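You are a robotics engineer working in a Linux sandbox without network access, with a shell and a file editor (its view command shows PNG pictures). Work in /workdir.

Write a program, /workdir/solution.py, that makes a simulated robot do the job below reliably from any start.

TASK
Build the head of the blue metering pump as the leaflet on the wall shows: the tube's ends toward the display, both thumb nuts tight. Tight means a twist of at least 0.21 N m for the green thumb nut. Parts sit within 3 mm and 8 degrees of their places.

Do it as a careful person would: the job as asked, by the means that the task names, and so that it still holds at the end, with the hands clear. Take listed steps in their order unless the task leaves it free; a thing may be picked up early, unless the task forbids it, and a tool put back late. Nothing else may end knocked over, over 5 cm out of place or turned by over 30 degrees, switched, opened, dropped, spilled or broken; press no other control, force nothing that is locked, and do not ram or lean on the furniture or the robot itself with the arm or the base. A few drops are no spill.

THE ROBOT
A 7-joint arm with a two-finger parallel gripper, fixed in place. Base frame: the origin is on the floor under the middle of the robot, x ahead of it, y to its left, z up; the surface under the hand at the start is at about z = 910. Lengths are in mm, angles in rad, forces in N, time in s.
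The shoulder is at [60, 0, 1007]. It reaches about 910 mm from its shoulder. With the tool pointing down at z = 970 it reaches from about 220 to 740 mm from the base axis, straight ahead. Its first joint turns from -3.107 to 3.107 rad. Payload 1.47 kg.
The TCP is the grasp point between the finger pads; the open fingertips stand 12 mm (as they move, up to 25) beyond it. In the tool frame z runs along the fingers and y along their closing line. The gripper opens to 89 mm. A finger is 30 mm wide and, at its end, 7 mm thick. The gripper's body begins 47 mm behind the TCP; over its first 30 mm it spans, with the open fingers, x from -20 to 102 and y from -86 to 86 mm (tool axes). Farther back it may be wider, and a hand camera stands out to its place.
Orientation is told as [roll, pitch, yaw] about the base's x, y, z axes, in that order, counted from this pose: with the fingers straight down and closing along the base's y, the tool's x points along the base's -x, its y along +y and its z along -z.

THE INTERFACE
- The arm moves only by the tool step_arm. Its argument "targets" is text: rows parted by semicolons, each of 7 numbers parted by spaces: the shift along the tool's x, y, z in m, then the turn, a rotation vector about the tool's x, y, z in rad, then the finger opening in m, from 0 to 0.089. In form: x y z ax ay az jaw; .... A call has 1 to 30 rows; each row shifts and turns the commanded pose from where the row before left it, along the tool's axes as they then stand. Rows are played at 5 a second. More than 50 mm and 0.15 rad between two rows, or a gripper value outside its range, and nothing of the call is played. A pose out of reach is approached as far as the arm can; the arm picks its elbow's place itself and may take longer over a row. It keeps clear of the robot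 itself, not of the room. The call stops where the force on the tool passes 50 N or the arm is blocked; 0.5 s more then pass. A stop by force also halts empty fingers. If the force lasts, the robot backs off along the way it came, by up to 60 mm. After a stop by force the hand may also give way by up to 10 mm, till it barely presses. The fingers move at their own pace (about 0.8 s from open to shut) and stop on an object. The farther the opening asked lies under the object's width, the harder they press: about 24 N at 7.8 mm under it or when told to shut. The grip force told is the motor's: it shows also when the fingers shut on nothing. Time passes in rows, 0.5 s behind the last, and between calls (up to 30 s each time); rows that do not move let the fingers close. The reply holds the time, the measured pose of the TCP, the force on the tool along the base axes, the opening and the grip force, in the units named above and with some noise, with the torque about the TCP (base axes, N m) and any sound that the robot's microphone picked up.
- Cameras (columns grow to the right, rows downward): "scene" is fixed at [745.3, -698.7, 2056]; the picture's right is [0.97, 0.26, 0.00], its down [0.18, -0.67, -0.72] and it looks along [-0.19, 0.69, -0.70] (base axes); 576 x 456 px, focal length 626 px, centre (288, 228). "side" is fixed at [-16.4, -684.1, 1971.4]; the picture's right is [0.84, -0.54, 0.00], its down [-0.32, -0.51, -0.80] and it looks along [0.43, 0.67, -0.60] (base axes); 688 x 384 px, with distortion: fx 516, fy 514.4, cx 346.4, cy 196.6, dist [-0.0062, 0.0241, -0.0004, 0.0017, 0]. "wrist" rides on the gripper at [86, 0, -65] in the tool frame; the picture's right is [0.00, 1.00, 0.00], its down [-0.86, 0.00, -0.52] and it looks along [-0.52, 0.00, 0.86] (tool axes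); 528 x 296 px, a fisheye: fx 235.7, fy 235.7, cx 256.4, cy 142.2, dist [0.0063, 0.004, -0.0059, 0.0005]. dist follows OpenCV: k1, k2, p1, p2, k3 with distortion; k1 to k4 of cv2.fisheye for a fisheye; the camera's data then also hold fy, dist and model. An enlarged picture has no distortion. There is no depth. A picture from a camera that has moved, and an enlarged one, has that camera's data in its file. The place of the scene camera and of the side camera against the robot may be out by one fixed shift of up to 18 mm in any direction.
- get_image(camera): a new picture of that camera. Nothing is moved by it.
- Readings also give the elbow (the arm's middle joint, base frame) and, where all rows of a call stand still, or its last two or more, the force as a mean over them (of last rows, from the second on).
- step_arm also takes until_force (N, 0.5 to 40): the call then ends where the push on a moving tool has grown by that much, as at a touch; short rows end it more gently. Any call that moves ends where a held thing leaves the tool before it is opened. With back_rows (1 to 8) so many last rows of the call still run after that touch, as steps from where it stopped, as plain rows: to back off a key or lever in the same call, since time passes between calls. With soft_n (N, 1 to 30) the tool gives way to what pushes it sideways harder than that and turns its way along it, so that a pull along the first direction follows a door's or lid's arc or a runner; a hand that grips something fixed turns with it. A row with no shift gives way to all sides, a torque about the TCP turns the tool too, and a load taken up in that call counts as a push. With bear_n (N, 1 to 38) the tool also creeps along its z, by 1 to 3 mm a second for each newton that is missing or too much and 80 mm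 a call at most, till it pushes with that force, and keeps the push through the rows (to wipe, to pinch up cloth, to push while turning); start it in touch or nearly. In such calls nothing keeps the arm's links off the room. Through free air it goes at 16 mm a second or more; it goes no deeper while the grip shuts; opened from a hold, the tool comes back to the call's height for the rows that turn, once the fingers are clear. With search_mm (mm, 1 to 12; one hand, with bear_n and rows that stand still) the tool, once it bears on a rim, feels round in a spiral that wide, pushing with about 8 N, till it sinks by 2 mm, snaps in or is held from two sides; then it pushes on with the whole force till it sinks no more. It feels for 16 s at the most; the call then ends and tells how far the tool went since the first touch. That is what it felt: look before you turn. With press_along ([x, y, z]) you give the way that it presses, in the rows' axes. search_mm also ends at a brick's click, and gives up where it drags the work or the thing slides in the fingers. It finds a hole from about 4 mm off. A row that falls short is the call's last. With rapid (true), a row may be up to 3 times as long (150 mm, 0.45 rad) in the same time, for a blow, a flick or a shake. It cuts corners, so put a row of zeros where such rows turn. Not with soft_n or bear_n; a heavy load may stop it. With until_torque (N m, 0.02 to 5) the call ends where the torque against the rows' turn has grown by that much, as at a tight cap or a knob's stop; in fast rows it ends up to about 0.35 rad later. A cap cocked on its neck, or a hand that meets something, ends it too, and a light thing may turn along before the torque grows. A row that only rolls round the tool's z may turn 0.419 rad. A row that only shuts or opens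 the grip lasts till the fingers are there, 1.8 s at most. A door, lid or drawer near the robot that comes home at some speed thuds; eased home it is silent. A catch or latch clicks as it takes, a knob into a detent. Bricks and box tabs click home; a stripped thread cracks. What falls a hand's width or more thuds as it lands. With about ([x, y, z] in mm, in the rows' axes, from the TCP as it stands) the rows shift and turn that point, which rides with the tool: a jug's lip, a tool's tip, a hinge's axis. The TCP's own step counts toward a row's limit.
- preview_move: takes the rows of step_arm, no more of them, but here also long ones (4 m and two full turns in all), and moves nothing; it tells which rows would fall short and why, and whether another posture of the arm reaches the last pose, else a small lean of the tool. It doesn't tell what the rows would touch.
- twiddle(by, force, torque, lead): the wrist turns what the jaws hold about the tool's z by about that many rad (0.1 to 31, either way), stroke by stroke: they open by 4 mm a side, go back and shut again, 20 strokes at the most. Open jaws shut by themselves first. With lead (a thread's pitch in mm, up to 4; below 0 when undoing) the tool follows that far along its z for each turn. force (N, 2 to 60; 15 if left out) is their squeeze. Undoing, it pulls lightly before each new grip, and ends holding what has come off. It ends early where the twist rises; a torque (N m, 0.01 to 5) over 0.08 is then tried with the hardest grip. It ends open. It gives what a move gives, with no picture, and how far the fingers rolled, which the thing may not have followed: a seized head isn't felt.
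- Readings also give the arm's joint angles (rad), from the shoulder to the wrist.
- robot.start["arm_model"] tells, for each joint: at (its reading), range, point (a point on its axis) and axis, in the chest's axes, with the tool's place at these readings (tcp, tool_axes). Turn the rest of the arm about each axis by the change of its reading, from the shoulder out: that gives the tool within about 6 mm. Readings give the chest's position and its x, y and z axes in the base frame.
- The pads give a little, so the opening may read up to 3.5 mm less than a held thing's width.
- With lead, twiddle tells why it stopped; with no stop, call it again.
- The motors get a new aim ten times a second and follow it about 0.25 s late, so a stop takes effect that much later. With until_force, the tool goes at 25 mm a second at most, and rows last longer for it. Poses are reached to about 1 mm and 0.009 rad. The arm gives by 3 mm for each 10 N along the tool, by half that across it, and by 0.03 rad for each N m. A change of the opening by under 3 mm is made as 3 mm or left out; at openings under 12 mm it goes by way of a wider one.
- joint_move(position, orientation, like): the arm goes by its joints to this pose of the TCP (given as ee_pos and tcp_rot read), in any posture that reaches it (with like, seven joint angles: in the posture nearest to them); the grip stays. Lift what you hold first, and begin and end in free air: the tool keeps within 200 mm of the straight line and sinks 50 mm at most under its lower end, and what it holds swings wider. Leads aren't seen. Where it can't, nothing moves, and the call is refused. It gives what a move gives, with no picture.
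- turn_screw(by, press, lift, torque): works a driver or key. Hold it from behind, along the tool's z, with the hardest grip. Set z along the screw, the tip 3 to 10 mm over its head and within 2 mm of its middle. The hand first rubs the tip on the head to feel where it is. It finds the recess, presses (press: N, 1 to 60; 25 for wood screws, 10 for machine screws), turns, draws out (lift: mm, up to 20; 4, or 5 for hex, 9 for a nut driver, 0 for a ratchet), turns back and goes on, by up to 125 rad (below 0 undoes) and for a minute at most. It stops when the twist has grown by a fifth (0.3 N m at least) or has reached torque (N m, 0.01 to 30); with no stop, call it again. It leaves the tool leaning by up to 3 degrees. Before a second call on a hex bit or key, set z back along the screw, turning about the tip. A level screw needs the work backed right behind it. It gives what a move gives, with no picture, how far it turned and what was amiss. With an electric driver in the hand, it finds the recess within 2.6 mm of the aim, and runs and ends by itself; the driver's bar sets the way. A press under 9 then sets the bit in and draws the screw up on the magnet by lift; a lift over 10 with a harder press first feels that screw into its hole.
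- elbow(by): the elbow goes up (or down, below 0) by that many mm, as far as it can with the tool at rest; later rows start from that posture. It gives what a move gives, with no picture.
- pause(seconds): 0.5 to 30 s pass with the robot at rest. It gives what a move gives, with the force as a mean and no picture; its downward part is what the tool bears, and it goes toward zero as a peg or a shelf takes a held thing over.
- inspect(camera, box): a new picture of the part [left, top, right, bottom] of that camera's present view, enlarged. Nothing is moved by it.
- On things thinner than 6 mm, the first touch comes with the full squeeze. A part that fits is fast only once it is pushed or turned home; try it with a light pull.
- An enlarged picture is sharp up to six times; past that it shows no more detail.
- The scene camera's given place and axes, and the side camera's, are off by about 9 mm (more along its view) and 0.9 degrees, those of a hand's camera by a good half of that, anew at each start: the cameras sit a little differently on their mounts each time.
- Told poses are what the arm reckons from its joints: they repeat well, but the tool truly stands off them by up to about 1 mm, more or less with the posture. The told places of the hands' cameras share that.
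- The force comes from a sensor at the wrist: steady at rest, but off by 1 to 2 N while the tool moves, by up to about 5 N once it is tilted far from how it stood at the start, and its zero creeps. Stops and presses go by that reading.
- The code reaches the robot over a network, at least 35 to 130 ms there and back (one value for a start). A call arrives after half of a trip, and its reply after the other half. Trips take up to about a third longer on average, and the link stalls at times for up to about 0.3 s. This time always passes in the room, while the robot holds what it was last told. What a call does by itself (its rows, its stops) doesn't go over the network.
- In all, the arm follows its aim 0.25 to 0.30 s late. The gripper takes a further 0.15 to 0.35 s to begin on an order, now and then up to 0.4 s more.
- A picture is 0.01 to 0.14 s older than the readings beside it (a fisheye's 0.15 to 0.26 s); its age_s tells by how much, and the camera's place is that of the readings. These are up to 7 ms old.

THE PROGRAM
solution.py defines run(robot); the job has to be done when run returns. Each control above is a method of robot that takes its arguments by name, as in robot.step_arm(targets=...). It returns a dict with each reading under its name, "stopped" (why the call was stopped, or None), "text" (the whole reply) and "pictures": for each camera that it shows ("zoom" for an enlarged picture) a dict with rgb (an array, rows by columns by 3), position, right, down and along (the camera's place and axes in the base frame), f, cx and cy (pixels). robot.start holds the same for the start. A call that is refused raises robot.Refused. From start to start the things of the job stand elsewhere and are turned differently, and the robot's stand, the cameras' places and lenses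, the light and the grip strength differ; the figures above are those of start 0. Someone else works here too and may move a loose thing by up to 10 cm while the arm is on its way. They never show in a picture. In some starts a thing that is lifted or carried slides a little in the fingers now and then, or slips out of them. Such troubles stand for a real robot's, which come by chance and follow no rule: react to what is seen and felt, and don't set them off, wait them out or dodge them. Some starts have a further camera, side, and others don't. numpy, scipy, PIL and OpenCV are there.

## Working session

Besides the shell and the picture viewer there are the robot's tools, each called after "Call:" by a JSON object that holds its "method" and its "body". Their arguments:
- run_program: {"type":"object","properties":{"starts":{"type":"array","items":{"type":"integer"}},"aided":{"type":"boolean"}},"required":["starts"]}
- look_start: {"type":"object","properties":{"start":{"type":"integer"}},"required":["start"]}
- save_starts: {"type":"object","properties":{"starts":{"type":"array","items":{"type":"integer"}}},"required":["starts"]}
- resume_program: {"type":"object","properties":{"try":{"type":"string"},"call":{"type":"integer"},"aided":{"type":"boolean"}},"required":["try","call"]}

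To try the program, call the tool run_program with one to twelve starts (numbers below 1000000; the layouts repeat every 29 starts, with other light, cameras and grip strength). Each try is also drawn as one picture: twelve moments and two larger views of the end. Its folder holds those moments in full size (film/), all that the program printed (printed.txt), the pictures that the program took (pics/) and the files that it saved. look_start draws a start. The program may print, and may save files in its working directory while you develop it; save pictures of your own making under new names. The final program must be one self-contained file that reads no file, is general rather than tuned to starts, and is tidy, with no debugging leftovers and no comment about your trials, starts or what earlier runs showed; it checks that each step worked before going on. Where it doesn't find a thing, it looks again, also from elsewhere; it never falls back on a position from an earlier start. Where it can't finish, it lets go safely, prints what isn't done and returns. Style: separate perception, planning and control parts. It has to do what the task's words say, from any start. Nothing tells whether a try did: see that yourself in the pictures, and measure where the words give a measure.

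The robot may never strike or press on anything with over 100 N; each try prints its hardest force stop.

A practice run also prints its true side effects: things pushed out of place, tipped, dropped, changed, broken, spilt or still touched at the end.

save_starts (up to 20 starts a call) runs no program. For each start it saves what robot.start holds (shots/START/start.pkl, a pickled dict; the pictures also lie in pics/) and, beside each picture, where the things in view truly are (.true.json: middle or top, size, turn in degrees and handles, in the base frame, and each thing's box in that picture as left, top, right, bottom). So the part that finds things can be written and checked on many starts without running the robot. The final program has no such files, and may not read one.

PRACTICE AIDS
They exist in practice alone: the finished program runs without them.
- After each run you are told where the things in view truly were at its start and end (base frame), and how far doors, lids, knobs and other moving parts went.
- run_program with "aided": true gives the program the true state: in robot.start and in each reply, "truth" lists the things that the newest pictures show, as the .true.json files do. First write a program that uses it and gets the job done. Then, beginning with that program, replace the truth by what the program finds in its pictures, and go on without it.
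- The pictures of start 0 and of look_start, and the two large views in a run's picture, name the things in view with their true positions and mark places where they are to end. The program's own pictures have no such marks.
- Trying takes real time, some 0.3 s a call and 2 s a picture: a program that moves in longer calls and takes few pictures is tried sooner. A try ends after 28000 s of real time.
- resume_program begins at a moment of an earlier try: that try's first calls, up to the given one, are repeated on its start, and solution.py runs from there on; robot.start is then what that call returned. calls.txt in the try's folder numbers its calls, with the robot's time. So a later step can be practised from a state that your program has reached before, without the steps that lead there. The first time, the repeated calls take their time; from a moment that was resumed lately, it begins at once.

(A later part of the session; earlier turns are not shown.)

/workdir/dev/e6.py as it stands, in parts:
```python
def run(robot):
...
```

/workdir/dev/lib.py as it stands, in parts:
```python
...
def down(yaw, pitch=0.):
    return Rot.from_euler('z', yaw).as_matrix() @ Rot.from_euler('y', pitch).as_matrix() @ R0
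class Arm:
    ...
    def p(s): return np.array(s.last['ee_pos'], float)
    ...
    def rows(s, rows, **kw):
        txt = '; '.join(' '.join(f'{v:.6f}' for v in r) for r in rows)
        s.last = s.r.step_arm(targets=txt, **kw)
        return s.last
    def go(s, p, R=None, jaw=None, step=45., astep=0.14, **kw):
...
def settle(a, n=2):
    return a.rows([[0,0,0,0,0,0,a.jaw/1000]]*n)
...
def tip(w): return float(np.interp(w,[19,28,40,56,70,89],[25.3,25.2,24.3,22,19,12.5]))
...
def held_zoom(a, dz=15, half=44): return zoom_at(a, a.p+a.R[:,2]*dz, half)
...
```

```bash
cd /workdir; ls; ls dev runs; cat dev/lib.py; cat dev/e6.py
```

```text
dev
pics
runs
shots
solution.py
start0
dev:
e1.py
e2.py
e3.py
e4.py
e5.py
e6.py
geo1.py
geo2.py
geo3.py
geo4.py
geo5.py
lib.py
m.png
m0.npy
m1.png
m10.npy
m2.png
m7.npy
montage.py
tile.py
truth.py
vis.py

runs:
001_start0
003_start0
004_start0
005_start0
005_start10
005_start7
006_start4
007_start0
import numpy as np, cv2, pickle
from scipy.spatial.transform import Rotation as Rot
np.set_printoptions(precision=3, suppress=True, linewidth=200)
R0 = np.diag([-1., 1., -1.])
def rot_of(rpy): return Rot.from_euler('xyz', rpy).as_matrix() @ R0
def down(yaw, pitch=0.):
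    return Rot.from_euler('z', yaw).as_matrix() @ Rot.from_euler('y', pitch).as_matrix() @ R0
class Arm:
    def __init__(s, robot):
        s.r = robot; s.last = robot.start; s.jaw = s.last['width'] if s.last['width']<88 else 89.
    @property
    def p(s): return np.array(s.last['ee_pos'], float)
    @property
    def R(s): return rot_of(s.last['tcp_rot'])
    def rows(s, rows, **kw):
        txt = '; '.join(' '.join(f'{v:.6f}' for v in r) for r in rows)
        s.last = s.r.step_arm(targets=txt, **kw)
        return s.last
    def go(s, p, R=None, jaw=None, step=45., astep=0.14, **kw):
        p0, Ra = s.p, s.R
        if R is None: R = Ra
        if jaw is not None: s.jaw = jaw
        p = np.array(p, float)
        rv = Rot.from_matrix(Ra.T @ R).as_rotvec()
        n = int(max(1, np.ceil(np.linalg.norm(p - p0) / step), np.ceil(np.linalg.norm(rv) / astep)))
        rows = []; Rc = Ra
        for i in range(n):
            rows.append([*(Rc.T @ (p - p0) / n / 1000), *(rv / n), s.jaw / 1000])
            Rc = Rc @ Rot.from_rotvec(rv / n).as_matrix()
        for i in range(0, n, 30):
            s.rows(rows[i:i + 30], **kw)
            if s.last['stopped']: print('STOPPED', s.last['stopped']); break
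        return s.last
    def grip(s, jaw):
        s.jaw = jaw
        return s.rows([[0, 0, 0, 0, 0, 0, jaw / 1000]])
    def show(s, tag=''):
        l = s.last
        print(tag, 't', l['time_s'], 'p', l['ee_pos'], 'r', l['tcp_rot'], 'F', l['ft_force'], 'T', l['ft_torque'], 'w', l['width'], 'g', l['grasp_force'], 'stop', l['stopped'])
def fish_px(Pc, f=235.7, cx=256.4, cy=142.2, k=(0.0063, 0.004, -0.0059, 0.0005)):
    r = np.hypot(Pc[0], Pc[1]); th = np.arctan2(r, Pc[2])
    td = th * (1 + k[0]*th**2 + k[1]*th**4 + k[2]*th**6 + k[3]*th**8)
    return np.array([cx + f * td * Pc[0] / max(r,1e-9), cy + f * td * Pc[1] / max(r,1e-9)])
CAM_P = np.array([86., 0, -65]); CAM_R = np.array([[0,1,0],[-0.8562,0,-0.5168],[-0.5168,0,0.8562]])
def zoom_at(arm, P, half=44):
    Pc = CAM_R @ (arm.R.T @ (np.array(P) - arm.p) - CAM_P)
    u, v = fish_px(Pc)
    hw = half; hh = half * 296 / 528
    box = [int(round(u - hw)), int(round(v - hh)), int(round(u + hw)), int(round(v + hh))]
    return arm.r.inspect(camera='wrist', box=box)
def look_from_above(arm, P, d, yaw=0., pitch=0.543):
    R = down(yaw, pitch)
    along = R @ CAM_R[2]
    cam = np.array(P) - d * along
    return cam - R @ CAM_P, R

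def planar_like(p, yaw):
    az = np.arctan2(p[1], p[0] - 60); r = np.hypot(p[1], p[0] - 60) - 76; h = p[2] + 246.8 - 1007
    d = min(np.hypot(r, h), 648.)
    a, b = 297.7, 351.2
    j2 = np.arctan2(r, h) - np.arccos((a*a + d*d - b*b) / (2*a*d)) - np.arctan2(52.5, 293)
    j4 = np.pi - np.arccos((a*a + b*b - d*d) / (2*a*b)) + np.arctan2(52.5, 293) + np.arctan2(77.5, 342.5); 
    j7 = (np.pi + az - yaw + np.pi) % (2*np.pi) - np.pi
    return [az, j2, 0., j4, 0., np.pi - j4 - j2, j7]
def rpy_of(R): return Rot.from_matrix(R @ R0.T).as_euler('xyz')
def jmove(a, p, R, yaw):
    a.last = a.r.joint_move(position=list(map(float, p)), orientation=list(map(float, rpy_of(R))), like=planar_like(p, yaw))
    return a.last
def settle(a, n=2):
    return a.rows([[0,0,0,0,0,0,a.jaw/1000]]*n)
def zoom_at(arm, P, half=44):
    Pc = CAM_R @ (arm.R.T @ (np.array(P) - arm.p) - CAM_P)
    u, v = fish_px(Pc)
    box = [int(max(0,round(u - half))), int(max(0,round(v - half))), int(min(528,round(u + half))), int(min(296,round(v + half)))]
    return arm.r.inspect(camera='wrist', box=box)
def cam_zoom(robot, cam, P, half):
    c = robot.start['pictures'][cam]; d = np.array(P) - c['position']
    u = c['cx'] + c['f'] * (d @ c['right']) / (d @ c['along']); v = c['cy'] + c['f'] * (d @ c['down']) / (d @ c['along'])
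    H, W = c['rgb'].shape[:2]
    return robot.inspect(camera=cam, box=[int(max(0,u-half)), int(max(0,v-half*H/W)), int(min(W,u+half)), int(min(H,v+half*H/W))])

import sys
pi=np.pi
def tip(w): return float(np.interp(w,[19,28,40,56,70,89],[25.3,25.2,24.3,22,19,12.5]))
def yaw_of(a): return rpy_of(a.R)[2]
def G(a, p, yaw):
    p=np.array(p,float); az=lambda q: np.arctan2(q[1],q[0]-60)
    d=(yaw-yaw_of(a)+pi)%(2*pi)-pi
    j=a.last['joint angles'][6]+az(p)-az(a.p)-d
    d+=2*pi*round(j/(2*pi)); y0=yaw_of(a); p0=a.p
    n=int(abs(d)//2)+1
    for i in range(1,n+1): a.go(p0+(p-p0)*i/n, down(y0+d*i/n)); settle(a)
def fine(a, p, yaw, tol=.3):
    for i in range(6):
        e=np.array(p)-a.p
        if np.hypot(*e[:2])<tol and abs(e[2])<1: break
        a.go(p,down(yaw))
    print('fine',i,a.p-np.array(p), (yaw_of(a)-yaw+pi)%(2*pi)-pi)
def sink(a, d, step=1., force=5):
    n=int(np.ceil(d/step))
    for i in range(0,n,30):
        a.rows([[0,0,d/n/1000,0,0,0,a.jaw/1000]]*min(30,n-i), until_force=force)
        if a.last['stopped']: break
    a.show('sink')
def held_zoom(a, dz=15, half=44): return zoom_at(a, a.p+a.R[:,2]*dz, half)
def pick(a, xy, ztip, w, yaw, look=44, dz=15):
    G(a,[*a.p[:2],max(a.p[2],1095)],yaw_of(a)); a.grip(min(89,w+16)); G(a,[*xy,1095],yaw)
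    z=ztip+tip(w); G(a,[*xy,z+30],yaw); fine(a,[*xy,z+25],yaw); sink(a,a.p[2]-z,4,8)
    a.grip(max(0,w-10)); a.show('grip'); held_zoom(a,dz,look)
    G(a,[*xy,1095],yaw); a.show('lift')
def run(robot):
    sys.stdout=open('log.txt','w',buffering=1)
    a = Arm(robot); C=np.array([515.,220.6]); Z=978; w=a.last['width']; a.jaw=w-10
    T,z0,y,entry,dep={54:(C,Z+1.5+tip(54),pi-pi/4,16,8),19:(C+[22,0],Z+18+tip(19),pi,18,7),34:(C+[-5,62],Z+12+tip(34),-pi/2,54,8),56:(C,Z+27+tip(56),pi/2,24,8),28:(C+[0,53],Z+40+tip(28),pi,18,7)}[min((54,19,34,56,28),key=lambda k:abs(k-w))]
    for off in (0.6,1.0,1.5,2.0,2.5,3.0):
        for d in ((1,0),(-1,0),(0,1)):
            P=T+off*np.array(d)
            a.go([*P,z0+entry+5],down(y)); settle(a); 
            for i in range(3):
                e=np.r_[P,z0+entry+4-i]-a.p; a.go(a.p+e*[1/(i+2),1/(i+2),1],down(y))
            e=a.p[:2]-T
            a.rows([[0,0,.001,0,0,0,a.jaw/1000]]*(dep+2), until_force=5)
            print(off,d,'err',e,'depth %.1f'%(z0+entry-a.p[2]),'F',a.last['ft_force'],'stop' if a.last['stopped'] else '', a.last['width'])
            a.go([*a.p[:2],z0+entry+5])
    held_zoom(a)
```

```bash
cd /workdir; cat dev/e5.py; cat dev/vis.py; cat runs/007_start0/calls.txt | cut -c1-110 | sed -n 1,70p
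```

```text
def run(robot):
    sys.stdout=open('log.txt','w',buffering=1)
    a = Arm(robot); C=np.array([515.,220.6]); Z=978
    G(a,[400,50,1200],pi); a.last=robot.elbow(by=300); print(a.last['text'])
    pick(a,[412.3,350.8],911.5,54,0.741+pi/4+pi/2,70)
    y=pi-pi/4; z0=Z+1.5+tip(54)
    G(a,[*C,z0+45],y); held_zoom(a,15,70); zoom_at(a,[*C,Z],130)
    fine(a,[*C,z0+18],y); sink(a,20); print(a.last['stopped'], a.p[2]-z0)
    a.grip(64); G(a,[*C,1080],y); zoom_at(a,[*C,Z+10],60)
    for k,(xy,yaw) in enumerate([((457,104.6),pi/2),((312,78.6),pi),((274,333.6),pi),((547,19.6),pi/2)]):
        pick(a,xy,918,19,yaw)
        T=C+22*np.array([np.cos(k*pi/2),np.sin(k*pi/2)]); z0=Z+10+8+tip(19); y=pi
        G(a,[*T,z0+45],y); held_zoom(a); 
        if k==3: zoom_at(a,[*C,Z],130)
        fine(a,[*T,z0+20],y); sink(a,20-11); print(a.last['stopped'], a.p[2]-z0)
        a.grip(27); G(a,[*T,1085],y)
    zoom_at(a,[*C,Z+20],60)
    w=1.416; o=np.array([458.5,492.5]); Rw=np.array([[np.cos(w),-np.sin(w)],[np.sin(w),np.cos(w)]])
    pick(a,o+Rw@[-62,-5],922,34,w,130)
    T=C+[-5,62]; y=-pi/2; z0=Z+12+tip(34)
    G(a,[*T,z0+75],y); held_zoom(a,15,130); zoom_at(a,[*C,Z],140)
    fine(a,[*T,z0+57],y); sink(a,59); print(a.last['stopped'], a.p[2]-z0)
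    a.grip(44); G(a,[*T,1095],y); zoom_at(a,[*C,Z+30],120)
    pick(a,(634.8,305.3),925,56,np.radians(88),130)
    y=pi/2; z0=Z+30-3+tip(56)
    G(a,[*C,z0+45],y); held_zoom(a,15,140); zoom_at(a,[*C,Z],140)
    fine(a,[*C,z0+27],y); sink(a,23); print(a.last['stopped'], a.p[2]-z0)
    a.grip(66); G(a,[*C,1095],y); zoom_at(a,[*C,Z+30],120)
    pick(a,(368,218.7),914,28,-0.5)
    T=C+[0,53]; y=pi; z0=Z+36+4+tip(28)
    G(a,[*T,z0+40],y); held_zoom(a); zoom_at(a,[*C,Z],140)
    fine(a,[*T,z0+21],y); sink(a,21); print(a.last['stopped'], a.p[2]-z0); held_zoom(a)
    for i in range(4):
        a.last=robot.twiddle(by=25,lead=1.0,torque=0.3); print(a.last['text']); a.jaw=a.last['width']; print(a.p[2]-z0); held_zoom(a)
        if a.last['stopped']: break
import numpy as np, cv2, json, glob, os
from scipy.spatial.transform import Rotation as Rot
from scipy.optimize import least_squares
from scipy import ndimage
np.set_printoptions(precision=3, suppress=True, linewidth=200)
def loadpic(f):
    f=f[:-4] if f.endswith('.png') else f
    d={k:(np.array(v) if isinstance(v,list) else v) for k,v in json.load(open(f+'.json')).items()}
    d['rgb']=cv2.imread(f+'.png')[...,::-1].copy(); return d
HALF=0.5
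class V:
    def __init__(s,pic):
        s.rgb=pic['rgb']; A=np.array([pic['right'],pic['down'],pic['along']],float).T
        u,_,vt=np.linalg.svd(A); s.A=u@vt; s.c=np.array(pic['position'],float)
        s.f=pic['f']; s.pp=np.array([pic['cx'],pic['cy']])-HALF; s.k=pic['dist'] if pic.get('model')=='fisheye' else None
    def pose(s,m): return s.c+s.A@m[:3], s.A@Rot.from_rotvec(m[3:6]).as_matrix()
    def project(s,P,m):
        c,A=s.pose(m); q=(np.atleast_2d(P)-c)@A
        if s.k is None: return s.pp+s.f*q[:,:2]/q[:,2:]
        r=np.maximum(np.hypot(q[:,0],q[:,1]),1e-9); t=np.arctan2(r,q[:,2]); t2=t*t
        td=t*(1+t2*(s.k[0]+t2*(s.k[1]+t2*(s.k[2]+t2*s.k[3]))))
        return s.pp+s.f*q[:,:2]*(td/r)[:,None]
    def plane(s,uv,z,m):
        c,A=s.pose(m); d=np.c_[(np.atleast_2d(uv)-s.pp)/s.f,np.ones(len(np.atleast_2d(uv)))]@A.T
        return c+d*((z-c[2])/d[:,2])[:,None]
    def ortho(s,centre,z,half,res,m,yaw=0.):
        n=int(2*half/res); g=(np.arange(n)+0.5)*res-half
        a,b=np.meshgrid(g,-g); cs,sn=np.cos(yaw),np.sin(yaw)
        P=np.c_[centre[0]+cs*a.ravel()-sn*b.ravel(),centre[1]+sn*a.ravel()+cs*b.ravel(),np.full(n*n,z)]
        uv=s.project(P,m).astype(np.float32).reshape(n,n,2)
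        return cv2.remap(s.rgb,uv[...,0],uv[...,1],cv2.INTER_CUBIC)
def seg(a,b,n,trim=0.08):
    a,b=np.array(a,float),np.array(b,float); t=np.linspace(trim,1-trim,n)[:,None]
    return np.c_[a+(b-a)*t,np.tile((b-a)/np.linalg.norm(b-a),(n,1))]
def arc(c,r,n,a0=0,a1=2*np.pi):
    t=a0+(a1-a0)*(np.arange(n)+.5)/n; sg=np.sign(a1-a0)
    return np.c_[c[0]+r*np.cos(t),c[1]+r*np.sin(t),np.full(n,c[2]),-sg*np.sin(t),sg*np.cos(t),np.zeros(n)]
def poly(pts,z,n): return np.vstack([seg([*pts[i],z],[*pts[(i+1)%len(pts)],z],n) for i in range(len(pts))])
def rect(a,b,z,n,c=(0,0)): return poly([(c[0]-a,c[1]-b),(c[0]+a,c[1]-b),(c[0]+a,c[1]+b),(c[0]-a,c[1]+b)],z,n)
def place(E,x,y,z,yaw):
    R=Rot.from_euler('z',yaw).as_matrix(); return np.c_[E[:,:3]@R.T+[x,y,z],E[:,3:]@R.T]
def edges(v,img,E,m,reach,sign=1):
    uv=v.project(E[:,:3],m); t=v.project(E[:,:3]+0.1*E[:,3:],m)-uv; t/=np.linalg.norm(t,axis=1)[:,None]
    n=np.c_[-t[:,1],t[:,0]]
    s=np.arange(-reach-2,reach+2.01,0.5)
    prof=0
    for o in (-1,0,1):
        q=uv[:,None]+n[:,None]*s[None,:,None]+o*t[:,None]
        prof=prof+ndimage.map_coordinates(img,[q[...,1],q[...,0]],order=1,cval=np.nan)/3
    g=-ndimage.gaussian_filter1d(prof,1.6,axis=1,order=1)[:,3:-3]*2; s=s[3:-3]
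    g=np.nan_to_num(np.abs(g) if sign==0 else g*sign)
    i=np.clip(np.argmax(g,1),1,len(s)-2); r=np.arange(len(i)); a,b,c=g[r,i-1],g[r,i],g[r,i+1]
    off=s[i]+0.5*np.clip(0.5*(a-c)/np.minimum(a-2*b+c,-1e-9),-1,1)
    return uv+n*off[:,None],n,b
1 3.0 s step_arm
2 3.9 s step_arm
3 6.9 s step_arm
4 7.8 s step_arm
5 8.7 s elbow
6 9.4 s step_arm
7 10.3 s step_arm
8 11.5 s step_arm
9 14.4 s step_arm
10 16.1 s step_arm
11 17.3 s step_arm
12 18.2 s step_arm
13 19.0 s step_arm
14 19.7 s step_arm
15 20.4 s step_arm
16 21.2 s step_arm
17 21.9 s step_arm
18 22.7 s step_arm
19 24.6 s step_arm
20 26.0 s step_arm
21 26.0 s inspect
22 27.4 s step_arm
23 28.3 s step_arm
24 30.1 s step_arm
25 31.0 s step_arm
26 31.1 s inspect
27 31.1 s inspect
28 31.9 s step_arm
29 36.4 s step_arm
30 37.6 s step_arm
31 38.5 s step_arm
32 39.5 s step_arm
33 39.5 s inspect
34 40.2 s step_arm
35 41.2 s step_arm
36 42.5 s step_arm
37 44.3 s step_arm
38 45.2 s step_arm
39 46.4 s step_arm
40 47.3 s step_arm
41 48.1 s step_arm
42 48.8 s step_arm
43 49.6 s step_arm
44 50.3 s step_arm
45 51.1 s step_arm
46 51.8 s step_arm
47 53.8 s step_arm
48 55.1 s step_arm
49 55.2 s inspect
50 56.5 s step_arm
51 57.5 s step_arm
52 60.6 s step_arm
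53 61.5 s step_arm
54 61.5 s inspect
55 62.5 s step_arm
56 63.2 s step_arm
57 64.0 s step_arm
58 64.7 s step_arm
59 65.4 s step_arm
60 66.2 s step_arm
61 68.5 s step_arm
62 69.7 s step_arm
63 70.6 s step_arm
64 71.6 s step_arm
65 72.3 s step_arm
66 73.3 s step_arm
67 74.4 s step_arm
68 76.3 s step_arm
69 77.3 s step_arm
70 78.4 s step_arm
```

Call:
{"method": "resume_program", "body": {"try": "007_start0", "call": 25}}

```text
start 0: the program ran to its end; ended at 157 s after 127 calls; force stops 0; side effects: pump rotor is still touched; picture: runs/008_start0/film.png
truly, at the start (base frame, mm): yellow pump rotor middle [412.0, 350.0, 924.0], turned 43.0 degrees; pump roller middle [457.0, 104.0, 919.0], turned -21.0 degrees; pump roller middle [312.0, 78.0, 919.0], turned -62.0 degrees; pump roller middle [274.0, 333.0, 919.0], turned 169.0 degrees; pump roller middle [547.0, 19.0, 919.0], turned 140.0 degrees; red tube cassette middle [458.0, 492.0, 925.0], turned 81.0 degrees; clear pump cover middle [635.0, 305.0, 931.0], turned -92.0 degrees; green thumb nut middle [368.0, 218.0, 918.0], turned -67.0 degrees; green thumb nut middle [390.0, 138.0, 918.0], turned -67.0 degrees; dirty beaker middle [580.0, -90.0, 946.0], turned -30.0 degrees
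truly, at the end (base frame, mm): yellow pump rotor middle [515.0, 223.0, 1014.0], turned 0.0 degrees; pump roller middle [457.0, 104.0, 919.0], turned -21.0 degrees; pump roller middle [312.0, 78.0, 919.0], turned -62.0 degrees; pump roller middle [274.0, 333.0, 919.0], turned 169.0 degrees; pump roller middle [547.0, 19.0, 919.0], turned 140.0 degrees; red tube cassette middle [458.0, 492.0, 925.0], turned 81.0 degrees; clear pump cover middle [635.0, 305.0, 931.0], turned -92.0 degrees; green thumb nut middle [368.0, 218.0, 918.0], turned -67.0 degrees; green thumb nut middle [390.0, 138.0, 918.0], turned -67.0 degrees; metering pump middle [515.0, 220.0, 971.0], turned -90.0 degrees; cover rest middle [635.0, 305.0, 919.0], turned -92.0 degrees; medium measuring cylinder middle [750.0, 180.0, 1010.0], turned -90.0 degrees; kitchen scale tare button middle [714.0, 365.0, 929.0], slid to -0.0 (shut 0.0, open 2.0); top wide drawer middle [472.0, 225.0, 752.0], slid to 0.0 (shut 0.0, open 420.0); dirty beaker middle [580.0, -90.0, 946.0], turned -30.0 degrees; kitchen scale middle [800.0, 420.0, 919.0], turned -90.0 degrees
truly, parts that move: kitchen scale tare button slides from 0 (shut) to 2 (open) mm: -0 at the start, -0 to -0 on the way, -0 at the end; top wide drawer slides from 0 (shut) to 420 (open) mm: 0 at the start, 0 to 0 on the way, 0 at the end; middle wide drawer slides from 0 (shut) to 420 (open) mm: 0 at the start, 0 to 0 on the way, 0 at the end
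```

View /workdir/start0/pics/000_scene.png

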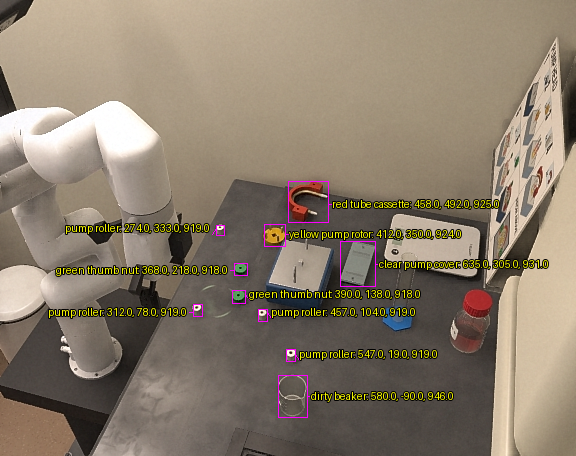

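```bash
cd /workdir; cat runs/008_start0/log.txt
```

```text
0.6 (1, 0) err [ 1.  -0.1] depth 8.2 F [-0.3, -0.2, 0.0]  53.9
0.6 (-1, 0) err [-0.5  0.1] depth 8.4 F [0.1, 0.4, -0.2]  53.9
0.6 (0, 1) err [ 0.2 -0.1] depth 8.0 F [-0.1, 0.0, -0.4]  53.9
1.0 (1, 0) err [1.1 0.1] depth 8.6 F [-2.8, 0.0, 0.1]  53.9
1.0 (-1, 0) err [-1.1  0.2] depth 8.1 F [1.0, -0.1, -0.2]  53.9
1.0 (0, 1) err [-0.2  0.6] depth 3.0 F [-0.4, -0.7, 0.0] stop 53.9
1.5 (1, 0) err [ 1.8 -0.1] depth 0.8 F [-0.3, -0.2, 0.8] stop 53.9
1.5 (-1, 0) err [-1.4  0. ] depth 7.3 F [3.2, -0.4, 0.6]  53.9
1.5 (0, 1) err [0.4 1.3] depth 3.8 F [-0.3, -0.6, -0.2] stop 53.9
2.0 (1, 0) err [ 2.5 -0.3] depth 0.5 F [-0.5, -0.3, 0.7] stop 53.9
2.0 (-1, 0) err [-1.8  0.4] depth 8.2 F [3.7, 0.9, 0.2]  53.9
2.0 (0, 1) err [0.1 1.8] depth 0.7 F [-0.4, -0.5, 0.5] stop 53.9
2.5 (1, 0) err [ 2.5 -0.5] depth 0.6 F [-0.1, -0.2, 0.6] stop 53.9
2.5 (-1, 0) err [-2.9  0.4] depth 1.0 F [0.8, -0.5, 0.2] stop 53.9
2.5 (0, 1) err [-0.9  2.4] depth 0.8 F [-0.4, -0.1, 0.7] stop 53.9
3.0 (1, 0) err [ 3.3 -0.1] depth 0.8 F [-0.6, -0.3, 1.0] stop 53.9
3.0 (-1, 0) err [-3.7 -0.2] depth 0.8 F [-0.7, -0.1, 0.9] stop 53.9
3.0 (0, 1) err [0.1 2.9] depth 0.8 F [-0.5, -0.1, 0.5] stop 53.9
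```

Call:
{"method": "resume_program", "body": {"try": "007_start0", "call": 53}}

```text
start 0: the program ran to its end; ended at 185 s after 127 calls; force stops 0; side effects: pump roller0 is still touched; picture: runs/009_start0/film.png
truly, at the start (base frame, mm): yellow pump rotor middle [412.0, 350.0, 924.0], turned 43.0 degrees; pump roller middle [457.0, 104.0, 919.0], turned -21.0 degrees; pump roller middle [312.0, 78.0, 919.0], turned -62.0 degrees; pump roller middle [274.0, 333.0, 919.0], turned 169.0 degrees; pump roller middle [547.0, 19.0, 919.0], turned 140.0 degrees; red tube cassette middle [458.0, 492.0, 925.0], turned 81.0 degrees; clear pump cover middle [635.0, 305.0, 931.0], turned -92.0 degrees; green thumb nut middle [368.0, 218.0, 918.0], turned -67.0 degrees; green thumb nut middle [390.0, 138.0, 918.0], turned -67.0 degrees; dirty beaker middle [580.0, -90.0, 946.0], turned -30.0 degrees
truly, at the end (base frame, mm): yellow pump rotor middle [515.0, 220.0, 992.0], turned 0.0 degrees; pump roller middle [537.0, 223.0, 1020.0], turned 71.0 degrees; pump roller middle [312.0, 78.0, 919.0], turned -62.0 degrees; pump roller middle [274.0, 333.0, 919.0], turned 169.0 degrees; pump roller middle [547.0, 19.0, 919.0], turned 140.0 degrees; red tube cassette middle [458.0, 492.0, 925.0], turned 81.0 degrees; clear pump cover middle [635.0, 305.0, 931.0], turned -92.0 degrees; green thumb nut middle [368.0, 218.0, 918.0], turned -67.0 degrees; green thumb nut middle [390.0, 138.0, 918.0], turned -67.0 degrees; metering pump middle [515.0, 220.0, 971.0], turned -90.0 degrees; cover rest middle [635.0, 305.0, 919.0], turned -92.0 degrees; medium measuring cylinder middle [750.0, 180.0, 1010.0], turned -90.0 degrees; kitchen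 scale tare button middle [714.0, 365.0, 929.0], slid to -0.0 (shut 0.0, open 2.0); top wide drawer middle [472.0, 225.0, 752.0], slid to 0.0 (shut 0.0, open 420.0); dirty beaker middle [580.0, -90.0, 946.0], turned -30.0 degrees; kitchen scale middle [800.0, 420.0, 919.0], turned -90.0 degrees
truly, parts that move: kitchen scale tare button slides from 0 (shut) to 2 (open) mm: -0 at the start, -0 to -0 on the way, -0 at the end; top wide drawer slides from 0 (shut) to 420 (open) mm: 0 at the start, 0 to 0 on the way, 0 at the end; middle wide drawer slides from 0 (shut) to 420 (open) mm: 0 at the start, 0 to 0 on the way, 0 at the end
```

Call:
{"method": "resume_program", "body": {"try": "007_start0", "call": 169}}

```text
start 0: the program ran to its end; ended at 307 s after 127 calls; force stops 0; side effects: pump cassette is still touched; picture: runs/010_start0/film.png
truly, at the start (base frame, mm): yellow pump rotor middle [412.0, 350.0, 924.0], turned 43.0 degrees; pump roller middle [457.0, 104.0, 919.0], turned -21.0 degrees; pump roller middle [312.0, 78.0, 919.0], turned -62.0 degrees; pump roller middle [274.0, 333.0, 919.0], turned 169.0 degrees; pump roller middle [547.0, 19.0, 919.0], turned 140.0 degrees; red tube cassette middle [458.0, 492.0, 925.0], turned 81.0 degrees; clear pump cover middle [635.0, 305.0, 931.0], turned -92.0 degrees; green thumb nut middle [368.0, 218.0, 918.0], turned -67.0 degrees; green thumb nut middle [390.0, 138.0, 918.0], turned -67.0 degrees; dirty beaker middle [580.0, -90.0, 946.0], turned -30.0 degrees
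truly, at the end (base frame, mm): yellow pump rotor middle [515.0, 220.0, 992.0], turned 1.0 degrees; pump roller middle [537.0, 221.0, 997.0], turned 73.0 degrees; pump roller middle [514.0, 242.0, 997.0], turned -63.0 degrees; pump roller middle [515.0, 199.0, 997.0], turned -134.0 degrees; red tube cassette middle [516.0, 224.0, 1052.0], turned -90.0 degrees; clear pump cover middle [635.0, 305.0, 931.0], turned -92.0 degrees; green thumb nut middle [368.0, 218.0, 918.0], turned -67.0 degrees; green thumb nut middle [390.0, 138.0, 918.0], turned -67.0 degrees; metering pump middle [515.0, 220.0, 971.0], turned -90.0 degrees; cover rest middle [635.0, 305.0, 919.0], turned -92.0 degrees; kitchen scale tare button middle [714.0, 365.0, 929.0], slid to -0.0 (shut 0.0, open 2.0); medium measuring cylinder middle [750.0, 180.0, 1010.0], turned -90.0 degrees; top wide drawer middle [472.0, 225.0, 752.0], slid to 0.0 (shut 0.0, open 420.0); kitchen scale middle [800.0, 420.0, 919.0], turned -90.0 degrees; dirty beaker middle [580.0, -90.0, 946.0], turned -30.0 degrees; reagent bottle cap middle [900.0, 160.0, 1040.0], turned -98.0 degrees
truly, parts that move: kitchen scale tare button slides from 0 (shut) to 2 (open) mm: -0 at the start, -0 to -0 on the way, -0 at the end; top wide drawer slides from 0 (shut) to 420 (open) mm: 0 at the start, 0 to 0 on the way, 0 at the end
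```

Call:
{"method": "resume_program", "body": {"try": "007_start0", "call": 198}}

```text
start 0: the program ran to its end; ended at 351 s after 127 calls; force stops 0; side effects: pump cover is still touched; picture: runs/011_start0/film.png
truly, at the start (base frame, mm): yellow pump rotor middle [412.0, 350.0, 924.0], turned 43.0 degrees; pump roller middle [457.0, 104.0, 919.0], turned -21.0 degrees; pump roller middle [312.0, 78.0, 919.0], turned -62.0 degrees; pump roller middle [274.0, 333.0, 919.0], turned 169.0 degrees; pump roller middle [547.0, 19.0, 919.0], turned 140.0 degrees; red tube cassette middle [458.0, 492.0, 925.0], turned 81.0 degrees; clear pump cover middle [635.0, 305.0, 931.0], turned -92.0 degrees; green thumb nut middle [368.0, 218.0, 918.0], turned -67.0 degrees; green thumb nut middle [390.0, 138.0, 918.0], turned -67.0 degrees; dirty beaker middle [580.0, -90.0, 946.0], turned -30.0 degrees
truly, at the end (base frame, mm): yellow pump rotor middle [515.0, 220.0, 992.0], turned 1.0 degrees; pump roller middle [537.0, 221.0, 997.0], turned 73.0 degrees; pump roller middle [514.0, 242.0, 997.0], turned -63.0 degrees; pump roller middle [493.0, 220.0, 997.0], turned 164.0 degrees; pump roller middle [515.0, 199.0, 997.0], turned -134.0 degrees; red tube cassette middle [516.0, 219.0, 993.0], turned -90.0 degrees; clear pump cover middle [515.0, 223.0, 1041.0], turned -90.0 degrees; green thumb nut middle [368.0, 218.0, 918.0], turned -67.0 degrees; green thumb nut middle [390.0, 138.0, 918.0], turned -67.0 degrees; metering pump middle [515.0, 220.0, 971.0], turned -90.0 degrees; cover rest middle [635.0, 305.0, 919.0], turned -92.0 degrees; medium measuring cylinder middle [750.0, 180.0, 1010.0], turned -90.0 degrees; kitchen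 scale tare button middle [714.0, 365.0, 929.0], slid to -0.0 (shut 0.0, open 2.0); top wide drawer middle [472.0, 225.0, 752.0], slid to 0.0 (shut 0.0, open 420.0); dirty beaker middle [580.0, -90.0, 946.0], turned -30.0 degrees; kitchen scale middle [800.0, 420.0, 919.0], turned -90.0 degrees
truly, parts that move: kitchen scale tare button slides from 0 (shut) to 2 (open) mm: -0 at the start, -0 to -0 on the way, -0 at the end; top wide drawer slides from 0 (shut) to 420 (open) mm: 0 at the start, 0 to 0 on the way, 0 at the end
```

Call:
{"method": "resume_program", "body": {"try": "007_start0", "call": 236}}

```text
start 0: the program ran to its end; ended at 391 s after 127 calls; force stops 0; side effects: pump nut0 is still touched; picture: runs/012_start0/film.png
truly, at the start (base frame, mm): yellow pump rotor middle [412.0, 350.0, 924.0], turned 43.0 degrees; pump roller middle [457.0, 104.0, 919.0], turned -21.0 degrees; pump roller middle [312.0, 78.0, 919.0], turned -62.0 degrees; pump roller middle [274.0, 333.0, 919.0], turned 169.0 degrees; pump roller middle [547.0, 19.0, 919.0], turned 140.0 degrees; red tube cassette middle [458.0, 492.0, 925.0], turned 81.0 degrees; clear pump cover middle [635.0, 305.0, 931.0], turned -92.0 degrees; green thumb nut middle [368.0, 218.0, 918.0], turned -67.0 degrees; green thumb nut middle [390.0, 138.0, 918.0], turned -67.0 degrees; dirty beaker middle [580.0, -90.0, 946.0], turned -30.0 degrees
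truly, at the end (base frame, mm): yellow pump rotor middle [515.0, 220.0, 992.0], turned 1.0 degrees; pump roller middle [537.0, 221.0, 997.0], turned 73.0 degrees; pump roller middle [514.0, 242.0, 997.0], turned -63.0 degrees; pump roller middle [493.0, 220.0, 997.0], turned 164.0 degrees; pump roller middle [515.0, 199.0, 997.0], turned -134.0 degrees; red tube cassette middle [516.0, 219.0, 993.0], turned -90.0 degrees; clear pump cover middle [515.0, 220.0, 1011.0], turned -90.0 degrees; green thumb nut middle [515.0, 276.0, 1045.0], turned 141.0 degrees; green thumb nut middle [390.0, 138.0, 918.0], turned -67.0 degrees; metering pump middle [515.0, 220.0, 971.0], turned -90.0 degrees; cover rest middle [635.0, 305.0, 919.0], turned -92.0 degrees; kitchen scale tare button middle [714.0, 365.0, 929.0], slid to -0.0 (shut 0.0, open 2.0); medium measuring cylinder middle [750.0, 180.0, 1010.0], turned -90.0 degrees; top wide drawer middle [472.0, 225.0, 752.0], slid to 0.0 (shut 0.0, open 420.0); kitchen scale middle [800.0, 420.0, 919.0], turned -90.0 degrees; dirty beaker middle [580.0, -90.0, 946.0], turned -30.0 degrees
truly, parts that move: kitchen scale tare button slides from 0 (shut) to 2 (open) mm: -0 at the start, -0 to -0 on the way, -0 at the end; top wide drawer slides from 0 (shut) to 420 (open) mm: 0 at the start, 0 to 0 on the way, 0 at the end; middle wide drawer slides from 0 (shut) to 420 (open) mm: 0 at the start, 0 to 0 on the way, 0 at the end
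```

```bash
cd /workdir; for r in 009 010 011 012; do echo $r; cat runs/${r}_start0/log.txt; done; sed -n 225,260p runs/007_start0/calls.txt
```

```text
009
0.6 (1, 0) err [ 0.8 -0.8] depth 6.7 F [0.3, -0.3, 0.3]  18.8
0.6 (-1, 0) err [-0.7  0.2] depth 6.8 F [0.1, -0.2, 0.2]  18.8
0.6 (0, 1) err [-0.5  0.5] depth 6.6 F [0.0, -0.5, 0.2]  18.8
1.0 (1, 0) err [ 1.4 -0.2] depth 7.7 F [0.0, -0.3, 0.2]  18.8
1.0 (-1, 0) err [-1.2 -0.2] depth 6.9 F [-0.1, -0.3, 0.0]  18.8
1.0 (0, 1) err [-0.2  1.3] depth 7.6 F [-0.3, -0.3, 0.5]  18.8
1.5 (1, 0) err [1.2 0.4] depth 7.9 F [-2.9, -0.8, 1.1]  18.8
1.5 (-1, 0) err [-1.3  0.2] depth 6.7 F [2.1, -0.1, 0.6]  18.8
1.5 (0, 1) err [0.1 1.5] depth 6.2 F [0.0, -0.3, 0.3]  18.8
2.0 (1, 0) err [2.5 0. ] depth -0.1 F [-0.7, -0.5, 0.4] stop 18.8
2.0 (-1, 0) err [-2.1  0.6] depth 2.3 F [0.1, -0.3, 0.3] stop 18.8
2.0 (0, 1) err [0.3 2.8] depth 0.0 F [-0.1, -0.4, 1.0] stop 18.8
2.5 (1, 0) err [2.3 0. ] depth 0.1 F [-0.4, -0.6, 0.9] stop 18.8
2.5 (-1, 0) err [-2.5 -0.4] depth 3.2 F [0.7, -0.6, 0.1] stop 18.8
2.5 (0, 1) err [0.1 2.3] depth 0.0 F [-0.3, -0.6, 0.7] stop 18.8
3.0 (1, 0) err [ 2.8 -0.5] depth -0.1 F [-0.1, -0.2, 0.9] stop 18.8
3.0 (-1, 0) err [-3.7  0.2] depth 0.2 F [-0.4, -0.2, 0.9] stop 18.3
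3.0 (0, 1) err [-0.1  3.1] depth 0.2 F [-0.4, -0.3, 1.1] stop 18.3
010
0.6 (1, 0) err [0.7 0.3] depth 1.5 F [-0.4, -0.5, -0.5] stop 33.9
0.6 (-1, 0) err [-1.2  0.5] depth 7.8 F [-0.4, -0.5, -0.6]  33.9
0.6 (0, 1) err [-0.5  0.4] depth 8.0 F [-0.1, -2.8, 0.3]  33.9
1.0 (1, 0) err [ 1.2 -0.4] depth 1.3 F [-0.9, -1.0, -1.0] stop 33.9
1.0 (-1, 0) err [-0.8 -0.1] depth 7.3 F [-0.3, -0.6, -0.2]  33.9
1.0 (0, 1) err [-0.4  1.1] depth -0.0 F [-0.1, -0.6, 0.7] stop 33.9
1.5 (1, 0) err [1.8 0. ] depth 0.5 F [-0.5, -1.2, 0.3] stop 33.9
1.5 (-1, 0) err [-1.6 -0.3] depth 0.0 F [0.1, -0.6, 0.7] stop 33.9
1.5 (0, 1) err [-0.1  1.4] depth -0.0 F [-0.4, -0.7, 0.9] stop 33.9
2.0 (1, 0) err [2.1 0. ] depth 0.2 F [-0.3, -0.5, 0.5] stop 33.9
2.0 (-1, 0) err [-2.3 -0.1] depth -0.2 F [-0.6, -0.4, 0.8] stop 33.9
2.0 (0, 1) err [0.2 1.6] depth 0.0 F [-0.6, -0.4, 0.5] stop 33.9
2.5 (1, 0) err [2.8 0.1] depth -0.0 F [0.2, -0.7, 0.3] stop 33.9
2.5 (-1, 0) err [-3.2 -0.5] depth 0.0 F [-0.2, -0.7, 0.8] stop 33.9
2.5 (0, 1) err [0.5 2.6] depth -0.0 F [-0.3, -0.7, 1.0] stop 33.9
3.0 (1, 0) err [3.2 0.3] depth -0.0 F [-0.3, -0.3, 0.9] stop 33.9
3.0 (-1, 0) err [-2.9 -0.4] depth -0.0 F [-0.3, -0.5, 0.8] stop 33.9
3.0 (0, 1) err [0.1 3.2] depth 0.2 F [-0.3, -0.9, 0.4] stop 33.9
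011
0.6 (1, 0) err [ 1.2 -0.2] depth 8.1 F [0.0, -0.2, -0.3]  56.0
0.6 (-1, 0) err [-0.8  0.3] depth 8.6 F [-0.1, -0.1, -0.3]  56.0
0.6 (0, 1) err [0.1 0.4] depth 8.3 F [-0.3, -0.1, -0.5]  56.0
1.0 (1, 0) err [0.7 0.5] depth 1.2 F [-0.3, -0.9, 0.5] stop 56.0
1.0 (-1, 0) err [-0.6  0. ] depth 7.5 F [0.1, -0.5, 0.0]  56.0
1.0 (0, 1) err [-0.1  0.9] depth 1.2 F [0.0, -0.6, 0.6] stop 56.0
1.5 (1, 0) err [1.4 0.2] depth 1.2 F [0.1, -0.2, 0.8] stop 56.0
1.5 (-1, 0) err [-1.1 -0.1] depth 8.8 F [0.9, -0.4, -0.4] stop 56.0
1.5 (0, 1) err [-0.1  1.5] depth 1.2 F [-0.1, -0.6, 0.6] stop 56.0
2.0 (1, 0) err [ 2.8 -0.6] depth 1.3 F [-0.6, -0.3, 0.9] stop 56.0
2.0 (-1, 0) err [-1.8  0. ] depth 0.9 F [0.5, -0.7, 1.2] stop 56.0
2.0 (0, 1) err [0.1 1.9] depth 1.2 F [0.0, -0.6, 0.3] stop 56.0
2.5 (1, 0) err [ 2.7 -0.3] depth 0.8 F [-0.4, -0.8, 1.0] stop 56.0
2.5 (-1, 0) err [-2.2 -0.2] depth 1.3 F [-0.2, -0.8, 1.2] stop 56.0
2.5 (0, 1) err [-0.3  2.4] depth 1.3 F [-0.3, 0.0, 0.5] stop 56.0
3.0 (1, 0) err [3.1 0.6] depth 1.4 F [-0.4, -0.5, 0.9] stop 56.0
3.0 (-1, 0) err [-3.  0.] depth 1.3 F [0.2, -0.5, 0.9] stop 56.0
3.0 (0, 1) err [-0.3  3.4] depth 1.4 F [-0.2, -0.7, 1.2] stop 56.0
012
0.6 (1, 0) err [ 0.  -0.3] depth 7.6 F [0.0, -0.4, 0.4]  27.5
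0.6 (-1, 0) err [-0.4 -0.4] depth 7.5 F [-0.2, -0.3, 0.2]  27.5
0.6 (0, 1) err [0.4 0.6] depth 1.2 F [-0.7, -0.6, 0.5] stop 27.5
1.0 (1, 0) err [0.9 0.1] depth 1.4 F [-0.7, -0.6, 0.3] stop 27.5
1.0 (-1, 0) err [-0.8  0. ] depth 7.3 F [-0.1, -0.5, 0.4]  27.5
1.0 (0, 1) err [0.2 1.3] depth 0.7 F [-0.4, -1.2, 0.1] stop 27.5
1.5 (1, 0) err [1.6 0. ] depth 0.4 F [-0.7, -0.8, 0.2] stop 27.5
1.5 (-1, 0) err [-1.1 -0.2] depth 7.2 F [0.6, -0.3, 0.3]  27.5
1.5 (0, 1) err [0.  2.4] depth 0.5 F [-0.1, -0.9, 0.9] stop 27.5
2.0 (1, 0) err [ 1.9 -0.2] depth -0.3 F [-0.2, -0.9, 1.0] stop 27.5
2.0 (-1, 0) err [-1.9  0.2] depth 1.5 F [0.6, -0.1, 1.0] stop 27.5
2.0 (0, 1) err [-0.2  1.9] depth 0.4 F [-0.4, -1.3, 0.8] stop 27.5
2.5 (1, 0) err [2.7 0.1] depth -0.3 F [0.0, -0.6, 0.9] stop 27.5
2.5 (-1, 0) err [-2.3 -0.1] depth 0.7 F [0.6, -0.4, 0.8] stop 27.5
2.5 (0, 1) err [0.3 2.2] depth -0.3 F [-0.2, -0.5, 0.9] stop 27.5
3.0 (1, 0) err [3. 0.] depth -0.2 F [-0.3, -0.6, 0.8] stop 27.5
3.0 (-1, 0) err [-2.6 -0.5] depth 0.6 F [0.1, -0.3, 1.1] stop 27.5
3.0 (0, 1) err [0.1 2.9] depth -0.1 F [-0.4, -0.7, 1.1] stop 27.5
225 254.4 s step_arm
226 255.2 s step_arm
227 255.9 s step_arm
228 257.9 s step_arm
229 259.2 s step_arm
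230 259.2 s inspect
231 260.6 s step_arm
232 261.5 s step_arm
233 264.1 s step_arm
234 265.0 s step_arm
235 267.6 s step_arm
236 268.5 s step_arm
237 268.6 s inspect
238 268.6 s inspect
239 269.4 s step_arm
240 270.1 s step_arm
241 270.9 s step_arm
242 275.0 s step_arm
243 275.1 s inspect
244 339.4 s twiddle
245 339.5 s inspect
246 400.6 s twiddle
247 400.6 s inspect
248 435.3 s twiddle
249 435.3 s inspect
```

```bash
cd /workdir; python3 - <<'E'
s=open('dev/e6.py').read()
i=s.index('def run(robot):')
open('dev/e7.py','w').write(s[:i]+'''def run(robot):
    sys.stdout=open('log.txt','w',buffering=1)
    a = Arm(robot); C=np.array([515.,220.6]); Z=978; w=a.last['width']; a.jaw=w-10
    T,z0,y,entry,dep={54:(C,Z+1.5+tip(54),pi-pi/4,16,8),19:(C+[22,0],Z+18+tip(19),pi,18,7),34:(C+[-5,62],Z+12+tip(34),-pi/2,54,8),56:(C,Z+27+tip(56),pi/2,24,8),28:(C+[0,53],Z+40+tip(28),pi,18,7)}[min((54,19,34,56,28),key=lambda k:abs(k-w))]
    for off,d in ((2,(1,0)),(2,(0,1)),(3,(-1,0))):
            P=T+off*np.array(d)
            a.go([*P,z0+entry+5],down(y)); settle(a); 
            for i in range(3):
                e=np.r_[P,z0+entry+4-i]-a.p; a.go(a.p+e*[1/(i+2),1/(i+2),1],down(y))
            e=a.p[:2]-T
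            a.rows([[0,0,.001,0,0,0,a.jaw/1000]]*(dep+2), until_force=3)
            print(off,d,'err',e,'depth %.1f'%(z0+entry-a.p[2]),'F',a.last['ft_force'],'stop' if a.last['stopped'] else '', a.last['width'])
            a.rows([[0,0,0,0,0,0,a.jaw/1000]]*2, bear_n=6, search_mm=4)
            print(a.last['text']); print('  err',a.p[:2]-T,'depth %.1f'%(z0+entry-a.p[2]))
            held_zoom(a,15,44 if w<30 else 130)
            a.go([*a.p[:2],z0+entry+5])
            held_zoom(a,15,44 if w<30 else 130)
''')
E
cat dev/lib.py dev/e7.py > solution.py
```

```text
(no output)
```

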